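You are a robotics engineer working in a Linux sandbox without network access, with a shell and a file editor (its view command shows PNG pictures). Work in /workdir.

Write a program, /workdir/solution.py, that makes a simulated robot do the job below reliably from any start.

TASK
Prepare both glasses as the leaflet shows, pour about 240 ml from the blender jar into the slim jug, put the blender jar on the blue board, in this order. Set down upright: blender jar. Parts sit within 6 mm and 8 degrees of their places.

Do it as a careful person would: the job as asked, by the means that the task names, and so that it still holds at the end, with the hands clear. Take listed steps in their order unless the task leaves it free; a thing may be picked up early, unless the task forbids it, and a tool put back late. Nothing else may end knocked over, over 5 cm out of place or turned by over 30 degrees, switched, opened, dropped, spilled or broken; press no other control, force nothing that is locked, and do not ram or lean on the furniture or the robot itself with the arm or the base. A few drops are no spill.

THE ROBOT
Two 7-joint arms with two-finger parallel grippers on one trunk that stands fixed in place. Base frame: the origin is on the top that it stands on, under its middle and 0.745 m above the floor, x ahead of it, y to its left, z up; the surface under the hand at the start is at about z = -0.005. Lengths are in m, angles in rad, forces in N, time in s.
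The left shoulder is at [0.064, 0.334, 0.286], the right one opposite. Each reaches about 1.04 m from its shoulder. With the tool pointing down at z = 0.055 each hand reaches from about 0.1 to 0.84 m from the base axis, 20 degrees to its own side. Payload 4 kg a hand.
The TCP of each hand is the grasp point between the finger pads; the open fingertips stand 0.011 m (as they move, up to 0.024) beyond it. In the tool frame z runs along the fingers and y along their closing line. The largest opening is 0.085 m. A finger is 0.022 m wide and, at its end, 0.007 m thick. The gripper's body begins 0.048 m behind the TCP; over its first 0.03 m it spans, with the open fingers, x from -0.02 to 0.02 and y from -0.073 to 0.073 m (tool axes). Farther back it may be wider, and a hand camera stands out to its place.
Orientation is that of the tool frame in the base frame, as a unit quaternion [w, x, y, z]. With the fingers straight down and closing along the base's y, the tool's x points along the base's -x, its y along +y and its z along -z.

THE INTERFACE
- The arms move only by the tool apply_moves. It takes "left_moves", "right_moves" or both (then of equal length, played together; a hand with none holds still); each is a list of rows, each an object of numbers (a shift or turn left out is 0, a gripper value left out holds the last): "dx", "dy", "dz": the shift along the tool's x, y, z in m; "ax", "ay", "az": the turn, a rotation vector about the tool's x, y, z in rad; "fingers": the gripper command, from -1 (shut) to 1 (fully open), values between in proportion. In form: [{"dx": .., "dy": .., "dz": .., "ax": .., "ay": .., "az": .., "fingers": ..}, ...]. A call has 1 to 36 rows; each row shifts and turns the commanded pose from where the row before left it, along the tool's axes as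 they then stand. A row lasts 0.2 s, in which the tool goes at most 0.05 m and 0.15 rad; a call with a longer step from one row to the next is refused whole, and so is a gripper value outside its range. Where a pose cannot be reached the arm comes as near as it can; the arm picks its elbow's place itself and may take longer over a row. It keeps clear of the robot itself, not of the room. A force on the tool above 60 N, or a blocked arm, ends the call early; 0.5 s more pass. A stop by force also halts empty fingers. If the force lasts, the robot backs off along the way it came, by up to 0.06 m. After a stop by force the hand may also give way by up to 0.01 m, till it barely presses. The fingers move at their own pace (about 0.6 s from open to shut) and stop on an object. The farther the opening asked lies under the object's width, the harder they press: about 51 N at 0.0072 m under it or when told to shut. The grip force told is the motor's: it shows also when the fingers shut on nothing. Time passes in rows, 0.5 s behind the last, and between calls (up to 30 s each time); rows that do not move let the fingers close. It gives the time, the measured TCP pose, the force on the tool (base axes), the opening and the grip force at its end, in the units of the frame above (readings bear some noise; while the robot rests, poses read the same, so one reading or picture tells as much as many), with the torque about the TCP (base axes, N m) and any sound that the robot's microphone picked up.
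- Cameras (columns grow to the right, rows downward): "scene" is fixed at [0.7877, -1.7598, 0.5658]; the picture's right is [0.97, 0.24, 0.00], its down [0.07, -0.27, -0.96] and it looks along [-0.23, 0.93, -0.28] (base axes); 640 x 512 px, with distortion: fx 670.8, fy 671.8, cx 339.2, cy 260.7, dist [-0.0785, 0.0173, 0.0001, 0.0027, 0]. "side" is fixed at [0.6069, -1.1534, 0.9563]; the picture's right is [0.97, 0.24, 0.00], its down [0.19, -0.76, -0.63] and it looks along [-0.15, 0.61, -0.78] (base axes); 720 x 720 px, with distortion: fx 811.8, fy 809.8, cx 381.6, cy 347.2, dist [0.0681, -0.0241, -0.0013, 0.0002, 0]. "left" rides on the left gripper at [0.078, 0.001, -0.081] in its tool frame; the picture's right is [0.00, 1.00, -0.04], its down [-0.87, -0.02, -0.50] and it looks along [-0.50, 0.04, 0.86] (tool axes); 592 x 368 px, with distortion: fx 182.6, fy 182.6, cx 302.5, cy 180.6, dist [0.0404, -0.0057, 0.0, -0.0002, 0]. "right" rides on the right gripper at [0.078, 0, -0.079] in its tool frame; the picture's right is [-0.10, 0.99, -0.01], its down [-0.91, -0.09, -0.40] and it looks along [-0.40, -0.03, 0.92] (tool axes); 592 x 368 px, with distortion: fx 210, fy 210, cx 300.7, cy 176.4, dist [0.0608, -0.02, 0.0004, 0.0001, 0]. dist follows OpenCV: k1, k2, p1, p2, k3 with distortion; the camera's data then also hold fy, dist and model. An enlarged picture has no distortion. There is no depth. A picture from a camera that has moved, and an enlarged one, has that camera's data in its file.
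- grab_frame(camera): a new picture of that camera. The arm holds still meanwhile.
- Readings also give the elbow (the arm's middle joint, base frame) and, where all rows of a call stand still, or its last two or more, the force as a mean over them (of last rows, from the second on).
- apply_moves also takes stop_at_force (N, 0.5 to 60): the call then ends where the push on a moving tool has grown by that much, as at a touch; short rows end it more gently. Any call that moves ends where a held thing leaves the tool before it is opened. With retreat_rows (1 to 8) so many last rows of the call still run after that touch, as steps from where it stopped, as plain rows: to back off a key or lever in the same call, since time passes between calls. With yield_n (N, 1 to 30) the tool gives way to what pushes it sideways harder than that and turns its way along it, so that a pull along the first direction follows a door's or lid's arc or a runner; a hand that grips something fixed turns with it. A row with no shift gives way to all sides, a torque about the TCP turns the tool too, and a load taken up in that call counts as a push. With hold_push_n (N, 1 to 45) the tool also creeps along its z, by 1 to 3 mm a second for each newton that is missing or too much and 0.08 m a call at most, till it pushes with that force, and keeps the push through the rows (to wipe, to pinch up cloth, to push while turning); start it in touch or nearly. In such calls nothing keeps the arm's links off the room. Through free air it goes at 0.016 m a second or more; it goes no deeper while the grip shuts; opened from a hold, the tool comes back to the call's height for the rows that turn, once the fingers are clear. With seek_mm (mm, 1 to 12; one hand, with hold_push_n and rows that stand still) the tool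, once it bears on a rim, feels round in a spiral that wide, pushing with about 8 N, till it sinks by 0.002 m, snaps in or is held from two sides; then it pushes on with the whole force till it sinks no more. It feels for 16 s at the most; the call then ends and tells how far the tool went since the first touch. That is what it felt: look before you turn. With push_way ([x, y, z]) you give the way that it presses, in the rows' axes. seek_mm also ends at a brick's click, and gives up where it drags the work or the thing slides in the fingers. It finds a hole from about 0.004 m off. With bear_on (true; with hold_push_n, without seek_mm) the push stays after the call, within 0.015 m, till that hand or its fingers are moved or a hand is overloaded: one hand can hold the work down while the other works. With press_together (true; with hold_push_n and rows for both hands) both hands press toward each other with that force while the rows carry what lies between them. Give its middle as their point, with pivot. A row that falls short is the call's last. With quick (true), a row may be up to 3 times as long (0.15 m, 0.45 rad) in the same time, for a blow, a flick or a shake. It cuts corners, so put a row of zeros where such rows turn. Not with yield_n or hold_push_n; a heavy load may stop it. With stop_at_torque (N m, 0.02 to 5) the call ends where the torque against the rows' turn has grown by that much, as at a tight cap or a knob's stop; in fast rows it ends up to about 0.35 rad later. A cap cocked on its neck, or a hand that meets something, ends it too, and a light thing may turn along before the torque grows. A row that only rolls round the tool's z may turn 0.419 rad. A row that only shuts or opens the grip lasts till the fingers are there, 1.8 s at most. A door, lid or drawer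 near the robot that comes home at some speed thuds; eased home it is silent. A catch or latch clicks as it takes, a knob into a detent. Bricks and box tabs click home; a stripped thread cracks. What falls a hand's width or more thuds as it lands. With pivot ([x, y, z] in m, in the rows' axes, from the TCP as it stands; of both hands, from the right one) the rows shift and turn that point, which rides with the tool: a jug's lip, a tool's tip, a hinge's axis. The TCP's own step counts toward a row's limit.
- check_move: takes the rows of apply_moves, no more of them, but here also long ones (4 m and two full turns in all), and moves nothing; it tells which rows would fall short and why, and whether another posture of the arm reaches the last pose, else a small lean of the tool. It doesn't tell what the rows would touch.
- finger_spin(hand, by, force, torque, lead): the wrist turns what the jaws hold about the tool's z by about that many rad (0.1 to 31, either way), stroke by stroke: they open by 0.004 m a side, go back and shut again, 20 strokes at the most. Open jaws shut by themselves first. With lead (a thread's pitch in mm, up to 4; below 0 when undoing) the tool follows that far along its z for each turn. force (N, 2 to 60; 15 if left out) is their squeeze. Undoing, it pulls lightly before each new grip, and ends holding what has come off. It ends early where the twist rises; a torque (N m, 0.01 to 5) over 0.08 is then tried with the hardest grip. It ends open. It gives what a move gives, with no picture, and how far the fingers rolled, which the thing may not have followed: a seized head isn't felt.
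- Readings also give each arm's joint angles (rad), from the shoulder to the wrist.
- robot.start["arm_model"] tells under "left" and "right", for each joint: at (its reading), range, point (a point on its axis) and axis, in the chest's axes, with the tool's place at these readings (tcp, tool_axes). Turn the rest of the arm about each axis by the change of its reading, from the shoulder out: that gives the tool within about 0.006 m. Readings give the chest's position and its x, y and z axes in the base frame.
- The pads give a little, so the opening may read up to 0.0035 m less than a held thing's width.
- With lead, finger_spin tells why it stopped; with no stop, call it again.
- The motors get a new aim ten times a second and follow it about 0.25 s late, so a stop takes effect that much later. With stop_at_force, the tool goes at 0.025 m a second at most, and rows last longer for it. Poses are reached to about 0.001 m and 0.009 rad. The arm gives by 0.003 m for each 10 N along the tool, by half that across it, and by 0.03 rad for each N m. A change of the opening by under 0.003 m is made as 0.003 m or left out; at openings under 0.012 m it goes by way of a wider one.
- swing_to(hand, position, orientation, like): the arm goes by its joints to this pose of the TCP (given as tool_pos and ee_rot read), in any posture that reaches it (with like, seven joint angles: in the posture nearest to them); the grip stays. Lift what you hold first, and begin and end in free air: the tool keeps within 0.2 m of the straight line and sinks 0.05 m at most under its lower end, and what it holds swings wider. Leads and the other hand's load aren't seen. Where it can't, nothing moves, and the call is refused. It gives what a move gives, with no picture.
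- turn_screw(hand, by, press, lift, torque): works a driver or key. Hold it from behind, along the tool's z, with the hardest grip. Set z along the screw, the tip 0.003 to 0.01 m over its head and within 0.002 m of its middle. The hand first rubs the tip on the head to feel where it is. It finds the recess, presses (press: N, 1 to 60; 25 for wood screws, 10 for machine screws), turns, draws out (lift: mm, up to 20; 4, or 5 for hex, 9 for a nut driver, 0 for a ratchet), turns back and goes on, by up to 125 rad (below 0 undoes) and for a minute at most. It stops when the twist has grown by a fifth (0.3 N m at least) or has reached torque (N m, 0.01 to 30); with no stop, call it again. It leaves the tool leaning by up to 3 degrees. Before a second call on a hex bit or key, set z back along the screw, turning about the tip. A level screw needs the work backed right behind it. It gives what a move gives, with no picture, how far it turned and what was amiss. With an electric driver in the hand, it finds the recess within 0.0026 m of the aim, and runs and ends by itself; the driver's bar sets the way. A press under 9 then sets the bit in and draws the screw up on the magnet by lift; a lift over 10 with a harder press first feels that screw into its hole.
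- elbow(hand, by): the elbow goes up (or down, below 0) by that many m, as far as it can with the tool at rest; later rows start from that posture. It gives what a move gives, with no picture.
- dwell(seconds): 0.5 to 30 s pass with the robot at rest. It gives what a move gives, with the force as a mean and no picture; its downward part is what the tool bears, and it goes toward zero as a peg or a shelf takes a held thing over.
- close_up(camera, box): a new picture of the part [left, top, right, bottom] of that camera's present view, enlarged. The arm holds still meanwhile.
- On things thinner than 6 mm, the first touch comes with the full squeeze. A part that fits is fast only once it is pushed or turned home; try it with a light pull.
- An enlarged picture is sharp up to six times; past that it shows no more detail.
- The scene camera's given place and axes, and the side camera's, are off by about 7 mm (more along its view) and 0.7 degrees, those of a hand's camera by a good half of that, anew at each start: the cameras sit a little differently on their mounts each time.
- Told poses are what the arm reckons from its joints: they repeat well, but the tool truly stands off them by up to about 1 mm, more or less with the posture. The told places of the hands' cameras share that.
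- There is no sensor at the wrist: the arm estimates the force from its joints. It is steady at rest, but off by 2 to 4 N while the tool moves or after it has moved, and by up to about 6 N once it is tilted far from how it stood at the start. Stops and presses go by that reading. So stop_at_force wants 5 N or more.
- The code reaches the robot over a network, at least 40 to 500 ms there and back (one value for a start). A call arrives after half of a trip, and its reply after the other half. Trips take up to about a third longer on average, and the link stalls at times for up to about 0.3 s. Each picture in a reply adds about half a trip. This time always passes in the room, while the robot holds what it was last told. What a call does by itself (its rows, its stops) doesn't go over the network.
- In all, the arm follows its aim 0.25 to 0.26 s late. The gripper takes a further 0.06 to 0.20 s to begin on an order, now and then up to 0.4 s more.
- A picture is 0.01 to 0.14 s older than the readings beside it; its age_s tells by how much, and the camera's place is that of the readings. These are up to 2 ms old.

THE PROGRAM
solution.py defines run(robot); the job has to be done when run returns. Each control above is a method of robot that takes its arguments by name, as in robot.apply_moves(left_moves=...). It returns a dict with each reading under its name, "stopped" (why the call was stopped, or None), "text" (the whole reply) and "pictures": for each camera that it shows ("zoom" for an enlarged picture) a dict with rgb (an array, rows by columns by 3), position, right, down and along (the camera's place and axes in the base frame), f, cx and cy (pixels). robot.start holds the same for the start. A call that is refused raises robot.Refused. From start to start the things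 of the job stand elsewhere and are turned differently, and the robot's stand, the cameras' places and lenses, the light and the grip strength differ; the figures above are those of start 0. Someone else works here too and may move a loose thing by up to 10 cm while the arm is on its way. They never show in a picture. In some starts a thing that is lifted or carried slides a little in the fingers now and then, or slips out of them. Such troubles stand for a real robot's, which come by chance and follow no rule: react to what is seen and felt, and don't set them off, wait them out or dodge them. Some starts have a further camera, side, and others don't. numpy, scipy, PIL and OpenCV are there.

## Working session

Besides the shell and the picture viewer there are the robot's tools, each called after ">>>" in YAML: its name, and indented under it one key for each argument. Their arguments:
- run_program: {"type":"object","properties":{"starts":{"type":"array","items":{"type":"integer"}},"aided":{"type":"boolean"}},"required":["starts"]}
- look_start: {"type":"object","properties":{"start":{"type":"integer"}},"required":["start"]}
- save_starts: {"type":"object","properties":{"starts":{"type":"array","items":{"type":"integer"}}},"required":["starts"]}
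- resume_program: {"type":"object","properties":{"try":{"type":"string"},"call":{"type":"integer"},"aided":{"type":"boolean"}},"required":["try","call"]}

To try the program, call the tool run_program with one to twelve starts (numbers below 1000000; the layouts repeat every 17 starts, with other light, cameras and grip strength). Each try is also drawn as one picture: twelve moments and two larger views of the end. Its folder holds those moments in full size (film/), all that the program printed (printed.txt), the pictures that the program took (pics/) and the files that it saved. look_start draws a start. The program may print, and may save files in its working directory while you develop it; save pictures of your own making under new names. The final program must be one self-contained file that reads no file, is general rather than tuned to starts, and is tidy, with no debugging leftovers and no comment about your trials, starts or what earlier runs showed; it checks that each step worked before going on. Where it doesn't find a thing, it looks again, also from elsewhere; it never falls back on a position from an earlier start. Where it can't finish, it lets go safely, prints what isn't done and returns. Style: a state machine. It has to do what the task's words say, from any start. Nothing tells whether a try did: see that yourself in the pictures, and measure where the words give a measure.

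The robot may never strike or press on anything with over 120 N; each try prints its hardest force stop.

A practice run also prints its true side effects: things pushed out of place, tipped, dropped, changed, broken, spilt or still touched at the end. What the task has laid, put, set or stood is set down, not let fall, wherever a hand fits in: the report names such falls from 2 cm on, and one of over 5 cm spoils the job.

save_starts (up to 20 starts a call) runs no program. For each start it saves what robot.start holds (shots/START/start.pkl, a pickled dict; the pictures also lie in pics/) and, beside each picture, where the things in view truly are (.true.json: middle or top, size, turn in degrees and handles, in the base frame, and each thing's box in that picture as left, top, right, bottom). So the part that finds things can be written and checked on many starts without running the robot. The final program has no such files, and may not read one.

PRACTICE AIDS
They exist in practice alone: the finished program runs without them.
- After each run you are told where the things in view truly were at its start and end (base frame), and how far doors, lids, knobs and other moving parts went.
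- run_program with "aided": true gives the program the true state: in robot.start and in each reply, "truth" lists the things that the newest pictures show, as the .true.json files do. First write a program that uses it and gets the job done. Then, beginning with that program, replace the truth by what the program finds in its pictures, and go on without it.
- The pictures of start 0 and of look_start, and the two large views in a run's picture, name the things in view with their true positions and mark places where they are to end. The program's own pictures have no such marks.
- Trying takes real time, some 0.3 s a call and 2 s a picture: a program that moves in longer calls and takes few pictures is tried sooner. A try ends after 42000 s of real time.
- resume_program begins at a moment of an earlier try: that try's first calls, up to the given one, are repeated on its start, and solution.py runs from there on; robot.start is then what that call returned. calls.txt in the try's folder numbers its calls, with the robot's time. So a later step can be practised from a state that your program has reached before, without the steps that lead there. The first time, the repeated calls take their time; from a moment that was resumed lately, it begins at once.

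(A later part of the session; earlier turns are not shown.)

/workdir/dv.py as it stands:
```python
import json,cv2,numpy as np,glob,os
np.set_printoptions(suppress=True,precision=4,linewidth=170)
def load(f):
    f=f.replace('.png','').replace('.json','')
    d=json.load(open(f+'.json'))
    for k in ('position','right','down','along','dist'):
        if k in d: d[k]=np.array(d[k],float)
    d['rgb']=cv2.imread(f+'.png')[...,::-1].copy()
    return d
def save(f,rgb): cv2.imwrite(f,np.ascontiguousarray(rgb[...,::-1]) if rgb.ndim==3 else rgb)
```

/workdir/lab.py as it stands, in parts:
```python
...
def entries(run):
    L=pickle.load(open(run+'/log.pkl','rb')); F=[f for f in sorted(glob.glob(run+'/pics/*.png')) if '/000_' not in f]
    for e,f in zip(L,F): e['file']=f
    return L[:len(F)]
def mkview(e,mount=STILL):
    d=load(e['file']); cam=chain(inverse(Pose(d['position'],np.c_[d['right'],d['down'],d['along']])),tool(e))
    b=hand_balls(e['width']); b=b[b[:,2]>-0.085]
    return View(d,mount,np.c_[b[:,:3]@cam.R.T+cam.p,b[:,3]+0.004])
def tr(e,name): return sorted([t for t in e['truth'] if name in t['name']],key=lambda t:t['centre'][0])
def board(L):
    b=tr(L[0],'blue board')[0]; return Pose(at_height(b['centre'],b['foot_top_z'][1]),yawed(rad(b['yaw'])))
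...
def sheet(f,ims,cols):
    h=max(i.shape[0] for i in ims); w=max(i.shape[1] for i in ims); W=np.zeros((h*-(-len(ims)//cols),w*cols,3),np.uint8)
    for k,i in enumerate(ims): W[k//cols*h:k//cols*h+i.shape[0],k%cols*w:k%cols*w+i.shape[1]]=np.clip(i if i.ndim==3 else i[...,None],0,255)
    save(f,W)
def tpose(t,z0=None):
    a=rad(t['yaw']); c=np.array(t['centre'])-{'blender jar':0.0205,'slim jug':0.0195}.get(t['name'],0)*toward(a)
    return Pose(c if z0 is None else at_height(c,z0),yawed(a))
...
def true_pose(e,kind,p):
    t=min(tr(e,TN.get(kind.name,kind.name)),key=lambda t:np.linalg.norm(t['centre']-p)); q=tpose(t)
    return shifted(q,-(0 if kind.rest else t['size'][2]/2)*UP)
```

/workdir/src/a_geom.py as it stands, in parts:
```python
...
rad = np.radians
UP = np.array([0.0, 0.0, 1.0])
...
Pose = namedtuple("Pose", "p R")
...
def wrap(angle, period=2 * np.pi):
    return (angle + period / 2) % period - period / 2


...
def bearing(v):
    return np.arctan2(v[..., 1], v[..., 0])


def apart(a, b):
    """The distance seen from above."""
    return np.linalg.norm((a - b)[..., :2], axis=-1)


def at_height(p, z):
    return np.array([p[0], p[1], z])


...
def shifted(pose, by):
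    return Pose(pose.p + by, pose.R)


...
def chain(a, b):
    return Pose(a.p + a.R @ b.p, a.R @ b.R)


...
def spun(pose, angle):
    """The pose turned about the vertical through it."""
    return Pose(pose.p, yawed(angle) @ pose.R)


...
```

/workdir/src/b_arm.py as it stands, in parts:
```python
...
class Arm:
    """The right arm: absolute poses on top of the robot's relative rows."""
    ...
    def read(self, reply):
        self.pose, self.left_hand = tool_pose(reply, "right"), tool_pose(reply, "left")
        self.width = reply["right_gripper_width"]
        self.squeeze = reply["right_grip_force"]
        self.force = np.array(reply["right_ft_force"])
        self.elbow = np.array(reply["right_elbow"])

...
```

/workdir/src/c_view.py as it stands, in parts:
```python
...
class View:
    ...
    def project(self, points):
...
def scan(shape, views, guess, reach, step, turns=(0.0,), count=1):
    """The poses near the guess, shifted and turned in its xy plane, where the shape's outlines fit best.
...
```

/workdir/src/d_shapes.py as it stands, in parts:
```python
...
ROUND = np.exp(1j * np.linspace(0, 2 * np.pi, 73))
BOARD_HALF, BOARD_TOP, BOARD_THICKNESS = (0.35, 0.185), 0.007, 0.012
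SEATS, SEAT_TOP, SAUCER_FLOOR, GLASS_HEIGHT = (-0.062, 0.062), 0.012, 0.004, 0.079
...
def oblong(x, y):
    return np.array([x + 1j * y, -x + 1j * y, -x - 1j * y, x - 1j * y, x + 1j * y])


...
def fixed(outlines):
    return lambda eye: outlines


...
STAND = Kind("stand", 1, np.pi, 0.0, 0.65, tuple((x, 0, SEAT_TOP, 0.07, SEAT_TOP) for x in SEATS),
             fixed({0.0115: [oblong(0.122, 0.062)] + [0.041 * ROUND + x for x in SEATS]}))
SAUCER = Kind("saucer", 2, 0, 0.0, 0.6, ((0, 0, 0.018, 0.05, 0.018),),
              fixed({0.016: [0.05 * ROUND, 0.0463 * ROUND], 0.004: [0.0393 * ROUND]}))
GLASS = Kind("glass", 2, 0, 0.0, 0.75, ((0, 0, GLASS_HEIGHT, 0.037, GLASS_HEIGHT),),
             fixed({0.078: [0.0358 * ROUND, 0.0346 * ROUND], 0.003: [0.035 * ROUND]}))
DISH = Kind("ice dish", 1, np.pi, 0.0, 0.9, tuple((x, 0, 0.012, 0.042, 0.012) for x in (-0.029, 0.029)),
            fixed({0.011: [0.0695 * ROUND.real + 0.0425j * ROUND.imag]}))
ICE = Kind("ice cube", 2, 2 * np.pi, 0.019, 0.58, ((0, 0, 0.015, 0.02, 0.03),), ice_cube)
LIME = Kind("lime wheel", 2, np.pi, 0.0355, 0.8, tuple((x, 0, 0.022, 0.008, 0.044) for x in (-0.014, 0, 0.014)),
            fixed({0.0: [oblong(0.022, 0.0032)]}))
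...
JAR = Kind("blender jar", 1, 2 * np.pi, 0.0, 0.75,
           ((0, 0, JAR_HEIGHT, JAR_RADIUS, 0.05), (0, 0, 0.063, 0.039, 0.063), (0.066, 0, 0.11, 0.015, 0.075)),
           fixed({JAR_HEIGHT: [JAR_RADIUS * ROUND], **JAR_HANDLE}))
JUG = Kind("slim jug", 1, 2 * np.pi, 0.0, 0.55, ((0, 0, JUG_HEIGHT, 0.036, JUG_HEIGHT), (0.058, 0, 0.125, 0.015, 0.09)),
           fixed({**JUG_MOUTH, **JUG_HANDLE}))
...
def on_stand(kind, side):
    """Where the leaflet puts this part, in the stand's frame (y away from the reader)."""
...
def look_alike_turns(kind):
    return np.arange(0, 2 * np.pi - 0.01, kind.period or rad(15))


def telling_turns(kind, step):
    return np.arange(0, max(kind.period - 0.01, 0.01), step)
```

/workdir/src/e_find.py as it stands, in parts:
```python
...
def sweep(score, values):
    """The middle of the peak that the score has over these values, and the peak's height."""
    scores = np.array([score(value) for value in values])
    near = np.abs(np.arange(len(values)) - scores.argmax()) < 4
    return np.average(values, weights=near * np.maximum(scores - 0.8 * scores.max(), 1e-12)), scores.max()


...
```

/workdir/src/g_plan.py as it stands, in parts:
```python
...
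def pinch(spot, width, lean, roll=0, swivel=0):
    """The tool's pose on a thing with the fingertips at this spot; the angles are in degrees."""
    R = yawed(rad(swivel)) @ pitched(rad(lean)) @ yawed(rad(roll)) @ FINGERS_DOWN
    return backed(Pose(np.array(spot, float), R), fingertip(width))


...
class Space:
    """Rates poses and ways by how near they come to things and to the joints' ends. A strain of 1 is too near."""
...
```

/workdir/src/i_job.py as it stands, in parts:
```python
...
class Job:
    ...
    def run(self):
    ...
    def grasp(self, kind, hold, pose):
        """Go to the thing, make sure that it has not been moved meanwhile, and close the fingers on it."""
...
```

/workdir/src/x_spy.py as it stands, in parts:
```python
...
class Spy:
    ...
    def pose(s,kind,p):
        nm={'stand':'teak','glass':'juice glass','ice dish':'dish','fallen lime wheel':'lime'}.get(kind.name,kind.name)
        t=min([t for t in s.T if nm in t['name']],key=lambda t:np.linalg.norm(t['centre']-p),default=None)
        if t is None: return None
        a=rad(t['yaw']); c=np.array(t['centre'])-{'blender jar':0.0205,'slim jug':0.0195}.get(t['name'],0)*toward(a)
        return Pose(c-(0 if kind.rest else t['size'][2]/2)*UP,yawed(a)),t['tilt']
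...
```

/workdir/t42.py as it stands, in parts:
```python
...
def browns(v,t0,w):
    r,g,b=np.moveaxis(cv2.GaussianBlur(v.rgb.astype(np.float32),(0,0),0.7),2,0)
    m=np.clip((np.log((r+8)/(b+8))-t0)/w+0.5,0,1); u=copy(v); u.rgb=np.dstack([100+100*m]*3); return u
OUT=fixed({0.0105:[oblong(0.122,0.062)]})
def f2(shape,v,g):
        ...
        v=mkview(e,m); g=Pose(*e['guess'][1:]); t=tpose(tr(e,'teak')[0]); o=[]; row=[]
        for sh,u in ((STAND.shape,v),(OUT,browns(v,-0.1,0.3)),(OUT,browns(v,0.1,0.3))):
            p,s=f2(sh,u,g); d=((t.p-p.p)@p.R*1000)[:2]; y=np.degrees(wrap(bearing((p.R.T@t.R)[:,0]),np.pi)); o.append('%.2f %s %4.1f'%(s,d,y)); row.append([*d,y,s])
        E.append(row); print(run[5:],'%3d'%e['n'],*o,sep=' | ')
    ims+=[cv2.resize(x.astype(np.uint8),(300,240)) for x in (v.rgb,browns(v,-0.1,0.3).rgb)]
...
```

View /workdir/tmp/a.png

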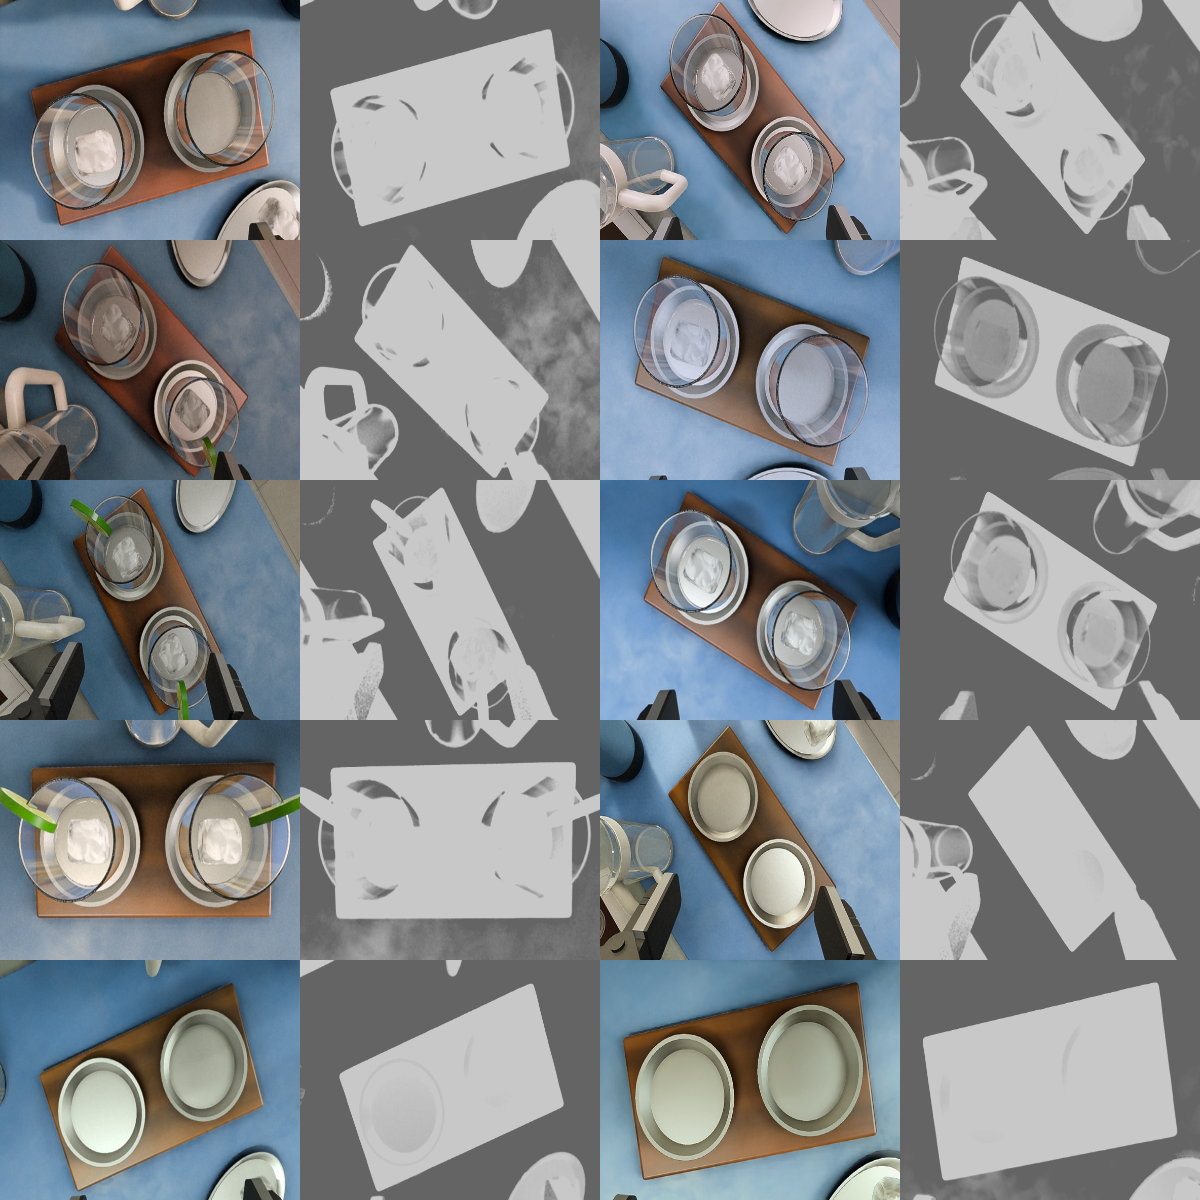

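```bash
cd /workdir && python - <<'EOF'
s=open('t42.py').read()
s=s.replace("OUT=fixed({0.0105:[oblong(0.122,0.062)]})","OUT=fixed({0.0105:[oblong(0.124,0.062)]}); S2=fixed({0.0115: [oblong(0.124, 0.062)] + [0.041 * ROUND + x for x in SEATS]})")
s=s.replace("((STAND.shape,v),(OUT,browns(v,-0.1,0.3)),(OUT,browns(v,0.1,0.3)))","((S2,v),(OUT,browns(v,0,4)),(OUT,browns(v,0.1,0.3)))")
s=s.replace("E.append(row); print(run[5:],'%3d'%e['n'],*o,sep=' | ')","E.append(row); print(run[10:],*o,tr(e,'teak')[0]['size'][:2],sep=' | ')")
open('t42.py','w').write(s)
EOF
python t42.py runs/046_* runs/041_*
```

```text
tart212 | 1.17 [ 0.4 -0.3] -0.2 | 1.35 [ 0.9 -0.3] -0.2 | 1.66 [ 0.7 -0.4] -0.2 | [0.25, 0.125]
tart212 | 0.84 [-0.2 -0.3] -0.2 | 1.27 [ 0.8 -0.2] -0.2 | 1.60 [ 0.8 -0.1] -0.2 | [0.25, 0.125]
tart213 | 1.11 [-0.4 -1.9] -0.2 | 1.33 [-0.4  0.2] -0.1 | 2.07 [-0.2  0.3] -0.1 | [0.25, 0.125]
tart213 | 0.88 [-1.8  0.2]  0.2 | 1.11 [-0.5  0.5]  0.1 | 1.48 [-0.3  0.7]  0.1 | [0.25, 0.125]
tart214 | 1.12 [ 0.3 -1.3]  0.6 | 1.10 [ 0.3 -0.3]  0.7 | 0.98 [-0.4 -0.7]  0.7 | [0.25, 0.125]
tart214 | 0.81 [ 0.4 -0.4]  0.3 | 1.05 [-0.2 -0.0]  0.3 | 1.02 [ 0.0  0.0]  0.3 | [0.25, 0.125]
tart215 | 1.17 [-0.8  0.7] -0.2 | 1.29 [-0.8  0.7] -0.3 | 1.71 [-0.5  0.8] -0.3 | [0.25, 0.125]
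tart215 | 0.88 [-1.6  0.4] -0.3 | 1.13 [-0.9  0.5] -0.3 | 1.35 [-1.0  0.5] -0.3 | [0.25, 0.125]
tart216 | 1.06 [-1.2  3.1]  0.6 | 1.09 [-0.9  3.3]  0.6 | 1.28 [-1.3  3.1]  0.6 | [0.25, 0.125]
tart216 | 0.82 [-1.7  2.4]  0.1 | 1.00 [-2.0  2.5]  0.1 | 1.00 [-1.9  2.4]  0.1 | [0.25, 0.125]
tart217 | 1.10 [ 1.8  0.0] -0.1 | 1.33 [-0.6 -0.0] -0.1 | 1.84 [-0.3  0.2] -0.1 | [0.25, 0.125]
tart217 | 0.81 [ 1.3 -0.6]  0.1 | 1.15 [-0.1 -0.6]  0.1 | 1.46 [ 0.0 -0.3]  0.1 | [0.25, 0.125]
tart218 | 1.12 [-0.7 -0.0]  0.5 | 1.41 [-0.8  0.3]  0.4 | 1.86 [-0.5  0.4]  0.4 | [0.25, 0.125]
tart218 | 0.82 [ 1.0  0.9]  0.5 | 1.19 [-0.6  0.9]  0.5 | 1.64 [-0.3  1.0]  0.5 | [0.25, 0.125]
tart219 | 1.00 [ 2.6  0.1]  0.3 | 1.16 [ 0.3  0.2]  0.3 | 1.72 [ 0.4  0.2]  0.3 | [0.25, 0.125]
tart219 | 0.94 [ 1.0 -0.1]  0.3 | 1.17 [ 0.6 -0.0]  0.3 | 1.83 [ 0.5 -0.0]  0.3 | [0.25, 0.125]
tart220 | 1.13 [ 0.1 -0.4]  0.1 | 1.25 [ 0.1 -0.0]  0.1 | 1.91 [ 0.3  0.1]  0.1 | [0.25, 0.125]
tart220 | 1.14 [ 0.3 -0.4] -0.1 | 1.27 [ 0.2 -0.3] -0.1 | 1.96 [ 0.4 -0.1] -0.1 | [0.25, 0.125]
tart204 | 1.08 [-0.6 -0.7] -0.1 | 1.40 [-0.5 -0.3] -0.1 | 1.99 [-0.3 -0.1] -0.1 | [0.25, 0.125]
tart204 | 0.99 [-0.3 -0.2] -0.1 | 1.51 [-0.5  0.2] -0.3 | 2.02 [-0.2  0.3] -0.3 | [0.25, 0.125]
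tart205 | 1.22 [-0.6 -0.6]  0.2 | 1.42 [-0.5 -0.3]  0.2 | 2.05 [-0.3 -0.2]  0.2 | [0.25, 0.125]
tart205 | 0.78 [ 1.2 -0.2]  0.3 | 1.18 [-0.7 -0.1]  0.3 | 1.42 [-0.5 -0.1]  0.3 | [0.25, 0.125]
tart206 | 1.12 [-0.9  0.4] -0.2 | 1.26 [-0.9  0.2] -0.2 | 2.04 [-0.5  0.3] -0.2 | [0.25, 0.125]
tart206 | 1.10 [ 0.0 -0.4] -0.3 | 1.27 [-0.1 -0.3] -0.3 | 1.99 [ 0.2 -0.4] -0.3 | [0.25, 0.125]
tart207 | 1.15 [-0.9 -1.2] -0.5 | 1.38 [-1.0 -1.2] -0.4 | 1.65 [-1.0 -1.2] -0.4 | [0.25, 0.125]
tart207 | 0.88 [ 1.1 -1.4] -0.4 | 1.17 [-1.2 -1.4] -0.4 | 1.53 [-1.1 -1.3] -0.4 | [0.25, 0.125]
tart208 | 1.37 [-0.4  0.2] -0.0 | 1.40 [-0.3  0.1] -0.0 | 1.40 [-0.7  0.2] -0.0 | [0.25, 0.125]
tart208 | 1.26 [-0.5 -0.1] -0.0 | 1.45 [-0.5 -0.1] -0.0 | 1.48 [-1.0 -0.0] -0.0 | [0.25, 0.125]
tart209 | 1.07 [-2.0  0.2] -0.5 | 1.31 [-0.9  0.5] -0.3 | 2.02 [-0.8  0.5] -0.3 | [0.25, 0.125]
tart209 | 1.04 [-1.2  0.7] -0.3 | 1.33 [-0.8  0.8] -0.3 | 1.95 [-0.8  1.0] -0.3 | [0.25, 0.125]
tart210 | 1.12 [ 0.1 -0.3]  0.7 | 1.23 [ 0.2  0.1]  0.6 | 1.11 [-0.0  0.2]  0.6 | [0.25, 0.125]
tart210 | 0.97 [ 1.0 -1.2]  0.5 | 1.23 [ 1.1 -0.4]  0.6 | 1.23 [ 1.2 -0.5]  0.6 | [0.25, 0.125]
tart211 | 1.22 [-0.7  0.2] -0.1 | 1.24 [-0.0  0.1] -0.1 | 1.52 [-0.7  0.1] -0.1 | [0.25, 0.125]
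tart211 | 0.81 [-1.7 -0.0] -0.1 | 1.12 [-0.7 -0.1] -0.1 | 1.45 [-0.8 -0.1] -0.1 | [0.25, 0.125]
[[ 1.07  1.03  0.37  0.08]
 [ 0.53  0.88  0.33  0.10]
 [ 0.48  0.84  0.33  0.33]]
[[ 1.11  0.82  0.29  0.13]
 [ 0.73  0.79  0.30  0.13]
 [ 0.75  0.78  0.30  0.31]]
[[ 1.08  0.74  0.19  0.13]
 [ 0.48  0.41  0.17  0.11]
 [ 0.42  0.43  0.17  0.23]]
[[-0.16 -0.08  0.04  1.03]
 [-0.36  0.15  0.03  1.25]
 [-0.32  0.20  0.03  1.62]]
```

```bash
cd /workdir; for s in 212 213 214 215 217 218 219 220; do echo $s; grep -E "level|tilts|inhand|side" runs/046_start$s/printed.txt | cut -c1-110; done
```

```text
212
   221 level [0.09   1.5513] 290 ml
   239 side -27 [-10.   0. -45.] (0.075, 0.0) strain 0.42
   245 inhand 0.41 sag -0.8 [-1.1  0.2  0.3] [(0, array([-0.3, -0. ,  0.9]))]
   248 inhand 0.43 sag -0.3 [0.2 0.  0.1] [(1, array([-0.5,  0.4,  0.1]))]
   248 tilts [290. 240.] [23.5 31.  38.  40.4 42.7 44.9 47.1 49.1 51.  52.9 54.7 56.3 57.9 59.5 61.  62.5 64. 
   262 level [0.0347 2.0507] 48 ml
   268 level [0.0972 1.2524] 246 ml
213
   225 level [0.09   2.0558] 290 ml
   243 side -39 [-20.   0. -30.] (0.075, 0.0) strain 0.15
   249 inhand 0.35 sag -0.8 [-1.   0.4  0.4] [(0, array([ 0.8, -1. ,  0.3]))]
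   252 inhand 0.30 sag -0.0 [ 0.4 -0.1 -0.4] [(1, array([ 0.5, -0.9, -0. ]))]
   252 tilts [290. 240.] [23.5 31.  38.  40.4 42.7 44.9 47.1 49.1 51.  52.9 54.7 56.3 57.9 59.5 61.  62.5 64. 
   266 level [0.0351 1.4318] 50 ml
   272 level [0.0962 2.1557] 243 ml
214
   215 level [0.09   1.5535] 290 ml
   235 side 156 [ 40.  10. -30.] (0.075, 0.025) strain 0.54
   241 inhand 0.47 sag -0.9 [-0.8  1.1  0.4] [(0, array([-0.2, -0.6, -0.7]))]
   245 inhand 0.37 sag 5.2 [ 8.3 -0.7 -5.1] [(5, array([-0.1, -0.8, -1. ]))]
   245 tilts [290. 240.] [23.5 31.  38.  40.4 42.7 44.9 47.1 49.1 51.  52.9 54.7 56.3 57.9 59.5 61.  62.5 64. 
   261 level [0.0388 1.5988] 64 ml
   267 level [0.0905 1.6884] 228 ml
215
   267 level [0.0893 1.8179] 287 ml
   285 side -46 [-10.   0. -30.] (0.075, 0.0) strain 0.07
   291 inhand 0.40 sag -0.9 [-1.  -0.5  0. ] [(0, array([-0.1,  0.2, -0.2]))]
   294 inhand 0.39 sag 0.2 [ 0.5 -0.4 -0.9] [(1, array([-0.1,  0.1,  0. ]))]
   294 tilts [287. 240.] [24.4 31.9 38.9 41.2 43.5 45.7 47.8 49.8 51.7 53.5 55.2 56.9 58.5 60.  61.5 63.  64.6
   308 level [0.0334 1.9763] 43 ml
   316 level [0.0983 1.8483] 249 ml
217
   215 level [0.09   1.9425] 290 ml
   233 side 155 [ 40.  10. -30.] (0.075, 0.025) strain 0.28
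   239 inhand 0.45 sag -0.5 [-0.6  1.4  0.3] [(0, array([-0.2, -0.5, -0.3]))]
   243 inhand 0.39 sag -0.0 [-0.3 -0.9 -0.5] [(1, array([ 1.1, -0.7,  0. ]))]
   243 tilts [290. 240.] [23.5 31.  38.  40.4 42.7 44.9 47.1 49.1 51.  52.9 54.7 56.3 57.9 59.5 61.  62.5 64. 
   259 level [0.0351 1.6481] 50 ml
   265 level [0.0957 1.5505] 242 ml
218
   290 level [0.0897 1.5081] 289 ml
   296 side 159 [ 40.  10. -30.] (0.075, 0.025) strain 0.30
   302 inhand 0.40 sag -0.2 [-1.1  1.5 -0.4] [(0, array([-0. , -0.6,  0.2]))]
   306 inhand 0.30 sag -0.6 [-1.3 -1.1 -0.4] [(1, array([ 0.1, -1.2,  1. ]))]
   306 tilts [289. 240.] [23.9 31.4 38.4 40.8 43.1 45.3 47.4 49.4 51.3 53.1 54.9 56.6 58.2 59.7 61.2 62.7 64.3
   320 level [0.0342 1.5849] 46 ml
   326 level [0.0969 1.6242] 245 ml
219
   196 level [0.0896 1.6193] 289 ml
   217 side -41 [-20.   0. -30.] (0.075, 0.0) strain 0.12
   223 inhand 0.41 sag -0.0 [-0.5  0.4 -0.1] [(0, array([-1.2, -0.2,  0.1]))]
   226 inhand 0.41 sag 0.4 [ 0.8  0.3 -0.3] [(0, array([-0.8,  0.1, -0.2]))]
   226 tilts [289. 240.] [23.9 31.4 38.4 40.8 43.1 45.3 47.4 49.4 51.3 53.1 54.9 56.6 58.2 59.7 61.2 62.7 64.3
   242 level [0.0354 1.7916] 50 ml
   252 level [0.0948 1.2888] 240 ml
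220
   176 level [0.0896 1.5054] 289 ml
   194 side -36 [-20.   0. -30.] (0.075, 0.0) strain 0.13
   200 inhand 0.46 sag -0.8 [-0.  -0.1 -0.3] [(0, array([1. , 0. , 0.7]))]
   203 inhand 0.42 sag 0.1 [ 0.1 -0.2 -0.3] [(1, array([1. , 0. , 0.9]))]
   203 tilts [289. 240.] [23.9 31.4 38.4 40.8 43.1 45.3 47.4 49.4 51.3 53.1 54.9 56.6 58.2 59.7 61.2 62.7 64.3
   217 level [0.0344 1.7541] 47 ml
   225 level [0.0971 1.9959] 245 ml
```

```bash
cd /workdir && cat > t43.py <<'EOF'
from lab import *
np.set_printoptions(suppress=True,precision=1,linewidth=200,sign=' ',floatmode='fixed')
def warm(v):
    r,g,b=np.moveaxis(cv2.GaussianBlur(v.rgb.astype(np.float32),(0,0),0.7),2,0)
    u=copy(v); u.rgb=np.dstack([150+25*np.log((r+8)/(b+8))]*3); return u
OUT=fixed({0.0105:[oblong(0.1245,0.062)]})
for run in sys.argv[1:]:
    L=entries(run); S=[e for e in L if e['tag']=='survey' and e['kw'].get('camera')=='right'][1:9]
    R=[e for e in L if e['tag']=='recover' and 'box' not in e['kw']][-8:]
    m=Pose(*L[-1]['mount']); o=[]
    for X in (S,R):
        if not X: continue
        V=[warm(mkview(e,m)) for e in X]; B=board(X[-1:]); t=tpose(tr(X[-1],'teak')[0]); B0=Pose(at_height(B.p,BOARD_TOP),B.R)
        M=scan(OUT,V,B0,0.4,0.002,telling_turns(STAND,rad(4)),3)
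        z,_=sweep(lambda z: scan(OUT,V,shifted(M[0].pose,z*UP),0.008,0.001)[0].score,np.arange(-0.021,0.022,0.003))
        o.append(' '.join('%.2f@%.0f'%(s,1000*apart(p.p,t.p)) for p,s in M)+' y%.1f z%.1f'%(np.degrees(wrap(bearing((M[0].pose.R.T@t.R)[:,0]),np.pi)),1000*(BOARD_TOP+z-B.p[2])))
    print(run[10:],'%.3f'%B.p[2],*o,sep=' | ')
EOF
python t43.py runs/046_* runs/041_* runs/027_*
```

```text
tart212 | 0.008 | 1.22@1 0.72@35 0.72@32 y-0.3 z-2.2
tart213 | 0.005 | 1.52@1 0.92@34 0.92@34 y-0.0 z-1.9
tart214 | 0.010 | 1.29@0 0.79@34 0.78@34 y2.0 z-1.6
tart215 | 0.012 | 1.43@1 0.95@32 0.90@34 y1.0 z-2.2
tart216 | 0.009 | 1.30@3 0.73@31 0.72@36 y-1.0 z-2.5 | 1.06@3 0.60@31 0.58@36 y-1.0 z-2.7
tart217 | 0.007 | 1.56@1 0.94@33 0.93@33 y0.0 z-2.0
tart218 | 0.009 | 1.22@1 0.74@33 0.72@34 y1.2 z-2.4
tart219 | 0.002 | 1.18@2 0.73@36 0.72@32 y1.0 z-2.8
tart220 | 0.010 | 1.61@1 0.95@34 0.94@35 y-0.0 z-2.9
tart204 | 0.007 | 1.72@0 1.05@33 1.04@35 y-0.0 z-2.0 | 1.52@0 0.97@33 0.95@35 y-0.0 z-2.7
tart205 | 0.002 | 1.05@1 0.67@34 0.66@33 y-0.2 z-1.3
tart206 | 0.005 | 1.48@1 0.95@34 0.93@33 y0.0 z-3.0
tart207 | 0.004 | 1.42@1 0.86@33 0.86@34 y-0.0 z-1.6
tart208 | 0.004 | 1.42@1 0.88@32 0.87@34 y1.0 z-1.2
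tart209 | 0.006 | 1.45@2 0.89@35 0.86@37 y-0.0 z-2.2 | 1.42@1 0.85@35 0.84@34 y-0.0 z-2.2
tart210 | 0.003 | 1.20@1 0.74@31 0.71@35 y-1.0 z-0.8
tart211 | 0.007 | 1.49@0 0.93@34 0.88@33 y-1.0 z-2.0
tart10 | 0.010 | 1.34@0 0.83@35 0.81@33 y2.0 z-2.4 | 1.19@0 0.74@34 0.70@35 y1.0 z-2.8
tart12 | 0.009 | 1.50@0 0.89@34 0.87@33 y-1.0 z-2.4 | 1.51@0 0.90@34 0.86@33 y-1.0 z-2.4
tart23 | 0.003 | 1.13@2 0.70@31 0.70@35 y-1.0 z-2.9
tart26 | 0.005 | 1.51@0 0.90@35 0.89@35 y-0.0 z-2.4
tart7 | 0.007 | 1.43@0 0.88@34 0.85@33 y-1.0 z-2.6 | 1.44@1 0.88@34 0.86@33 y-1.0 z-2.8
tart8 | 0.008 | 1.45@2 0.84@34 0.83@32 y-1.0 z-3.9
```

```bash
cd /workdir && cat > t44.py <<'EOF'
from lab import *
np.set_printoptions(suppress=True,precision=2,linewidth=200)
D={}
for run in sys.argv[1:]:
    L=entries(run); m=Pose(*L[-1]['mount'])
    for e in L:
        if not e['guess']: continue
        nm=e['guess'][0]; g=Pose(*e['guess'][1:])
        if nm=='glass' and e['tag']=='inspect': k='top'; g=shifted(g,ICE.rest*UP)
        elif nm=='ice cube' and e['tag']=='rock': k='rock'
        elif nm=='ice cube' and e['tag']=='fetch': k='dish' if e['width']>0.07 else 'pre'
        else: continue
        t=true_pose(e,ICE,g.p)
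        if apart(t.p,g.p)>0.018 or e['n']>300: continue
        v=mkview(e,m); t=Pose(at_height(t.p,g.p[2]),t.R); r=scan(ICE.shape,[v],t,0.005,0.001)[0].pose
        S=[scan(ICE.shape,[v],spun(r,q*np.pi/2),0.003,0.0005,rad(np.arange(-6,7)))[0].score for q in range(4)]
        D.setdefault(k,[]).append((round(float(S[0]-max(S[1:])),2),round(float(S[0]),2),run[10:],e['n']))
for k,v in D.items(): print(k,len(v),np.percentile([x[0] for x in v],[0,5,25,50]),np.percentile([x[1] for x in v],[0,5,25,50]),sorted(v)[:5])
EOF
time python t44.py runs/046_* runs/041_*
```

```text
dish 41 [0.05 0.12 0.17 0.18] [0.81 0.86 0.94 0.97] [(0.05, 1.08, 'tart209', 137), (0.07, 1.12, 'tart209', 121), (0.12, 1.18, 'tart211', 93), (0.13, 0.93, 'tart207', 93), (0.13, 1.18, 'tart214', 107)]
pre 34 [0.05 0.06 0.17 0.2 ] [0.7  0.71 0.78 1.  ] [(0.05, 0.99, 'tart206', 109), (0.05, 1.01, 'tart209', 139), (0.07, 0.84, 'tart208', 99), (0.08, 0.76, 'tart215', 185), (0.11, 1.0, 'tart207', 137)]
top 197 [0.   0.11 0.16 0.19] [0.69 0.74 0.83 0.93] [(-0.0, 0.91, 'tart207', 241), (0.05, 1.08, 'tart207', 147), (0.06, 1.05, 'tart209', 171), (0.07, 0.94, 'tart207', 239), (0.07, 0.94, 'tart207', 259)]
rock 91 [-0.06 -0.04  0.01  0.04] [0.51 0.55 0.61 0.65] [(-0.06, 0.54, 'tart216', 252), (-0.06, 0.55, 'tart216', 240), (-0.06, 0.55, 'tart216', 244), (-0.05, 0.54, 'tart216', 264), (-0.05, 0.56, 'tart216', 256)]
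real	1m31.887s
user	1m27.651s
sys	0m4.215s
```

```bash
cd /workdir && cat > t45.py <<'EOF'
from lab import *
ims=[]
for run in sys.argv[1:]:
    L=entries(run); m=Pose(*L[-1]['mount']); S=[e for e in L if e['guess'] and e['guess'][0]=='ice cube' and e['tag']=='rock']
    for e in S[:1]:
        v=mkview(e,m); g=Pose(*e['guess'][1:]); t=true_pose(e,ICE,g.p); im=v.rgb.copy()
        for z,ls in ICE.shape((v.pose.p-t.p)@t.R).items():
            for l in ls: cv2.polylines(im,[np.int32(v.project(t.p+np.c_[l.real,l.imag,0*l.real+z]@t.R.T))],False,(255,0,0),1)
        ims.append(cv2.resize(im,(440,380))); print(run,(v.pose.p-t.p).round(3))
sheet('tmp/a.png',ims[:6],3)
EOF
python t45.py runs/046_*
```

```text
runs/046_start212 [ 0.017 -0.112  0.095]
runs/046_start213 [ 0.028 -0.102  0.092]
runs/046_start214 [-0.071 -0.075  0.095]
runs/046_start215 [ 0.029 -0.108  0.093]
runs/046_start216 [-0.049 -0.111  0.097]
runs/046_start217 [-0.032 -0.103  0.1  ]
runs/046_start218 [-0.022 -0.113  0.095]
```

View /workdir/tmp/a.png

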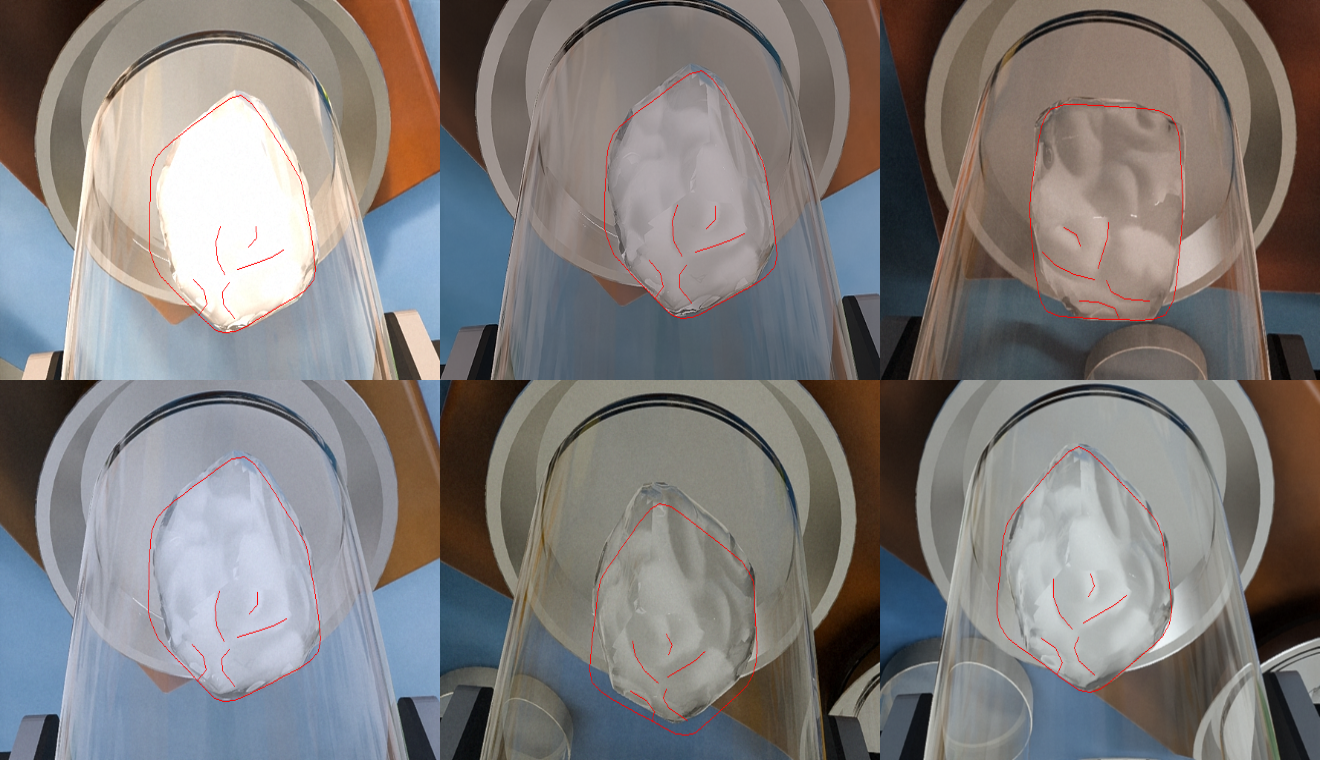

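```bash
cd /workdir && grep -n "ROCKING_HOLD =" -r src_backup_024 old src | head; cat > t46.py <<'EOF'
from lab import *
np.set_printoptions(suppress=True,precision=2,linewidth=200)
class R: start=pickle.load(open('shots/0/start.pkl','rb'))
arm=Arm(R)
for run in sys.argv[1:]:
    L=entries(run); e=L[12]; B=board([e]); st=true_pose(e,STAND,B.p)
    for limes in (0,1):
        things=[(k,true_pose(e,k,B.p)) for k in (STAND,JAR,JUG,DISH)]+[(k,chain(st,on_stand(k,s))) for k in (SAUCER,GLASS,ICE,LIME)[:3+limes] for s in (0,1)]
        sp=Space(arm,B,things); o=[]
        for side in (0,1):
            g=chain(st,on_stand(GLASS,side))
            for lean in (-20,20,30):
                h=pinch((0,0,0.051),0.072,lean); s,a=min((sp.grasp(GLASS,spun(g,a),h),a) for a in look_alike_turns(GLASS)); o.append('%.2f@%3.0f'%(s,np.degrees(a)))
            o.append('|')
        print(run[10:] if not limes else '',*o,end='\n' if limes else '')
EOF
python t46.py runs/046_* runs/041_*
```

```text
src_backup_024/g_plan.py:15:ROCKING_HOLD = pinch((0, 0, 0.051), 0.072, -20)
src/g_plan.py:15:ROCKING_HOLD = pinch((0, 0, 0.051), 0.072, -20)
tart212 0.02@135 0.04@105 0.11@135 | 0.01@120 0.01@300 0.01@285 | 0.03@150 0.07@315 0.17@315 | 0.21@ 75 0.21@255 0.23@255 |
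tart213 0.02@150 0.02@105 0.03@120 | 0.01@105 0.01@285 0.01@285 | 0.02@150 0.08@315 0.18@315 | 0.15@ 60 0.15@240 0.20@255 |
tart214 0.02@135 0.04@105 0.03@105 | 0.02@105 0.02@285 0.03@285 | 0.02@150 0.12@300 0.23@285 | 0.11@ 60 0.11@240 0.18@255 |
tart215 0.02@150 0.03@105 0.06@120 | 0.01@120 0.01@300 0.02@285 | 0.02@150 0.08@315 0.19@315 | 0.13@210 0.21@255 0.23@255 |
tart216 0.02@150 0.03@120 0.05@120 | 0.01@120 0.01@300 0.01@285 | 0.02@150 0.06@315 0.16@315 | 0.22@ 75 0.22@255 0.25@255 |
tart217 0.03@150 0.04@120 0.06@135 | 0.01@135 0.01@300 0.02@285 | 0.03@150 0.05@315 0.15@315 | 0.28@ 75 0.28@255 0.29@255 |
tart218 0.04@135 0.05@315 0.13@150 | 0.01@120 0.01@300 0.01@285 | 0.04@135 0.06@315 0.15@315 | 0.24@ 75 0.24@255 0.27@255 |
tart219 0.01@150 0.02@105 0.03@120 | 0.01@105 0.01@285 0.01@285 | 0.02@150 0.08@315 0.19@315 | 0.16@ 60 0.16@240 0.20@255 |
tart220 0.02@150 0.03@105 0.03@120 | 0.01@105 0.01@285 0.01@285 | 0.02@150 0.09@300 0.20@315 | 0.14@ 60 0.14@240 0.20@255 |
tart204 0.01@150 0.02@105 0.03@120 | 0.01@105 0.01@285 0.01@285 | 0.02@150 0.08@315 0.17@315 | 0.16@ 60 0.16@240 0.21@255 |
tart205 0.02@135 0.05@105 0.10@270 | 0.01@120 0.01@300 0.01@285 | 0.03@135 0.06@315 0.15@315 | 0.21@ 75 0.21@255 0.24@255 |
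tart206 0.03@135 0.05@315 0.11@150 | 0.01@120 0.01@300 0.01@285 | 0.03@135 0.05@315 0.14@315 | 0.17@195 0.22@255 0.25@255 |
tart207 0.02@150 0.03@105 0.06@120 | 0.01@120 0.01@285 0.02@285 | 0.02@150 0.09@300 0.21@315 | 0.20@ 75 0.20@255 0.22@255 |
tart208 0.01@150 0.03@105 0.05@120 | 0.01@120 0.01@285 0.02@285 | 0.02@150 0.10@300 0.23@285 | 0.16@ 60 0.16@240 0.20@255 |
tart209 0.02@150 0.03@105 0.05@120 | 0.01@120 0.01@300 0.02@285 | 0.02@150 0.08@315 0.20@315 | 0.21@ 75 0.21@255 0.23@255 |
tart210 0.03@150 0.04@120 0.05@135 | 0.01@135 0.01@300 0.01@285 | 0.03@150 0.05@315 0.15@315 | 0.27@ 75 0.27@255 0.29@255 |
tart211 0.02@135 0.03@315 0.09@315 | 0.01@120 0.01@300 0.01@285 | 0.03@135 0.04@315 0.10@315 | 0.18@ 60 0.18@240 0.24@255 |
```

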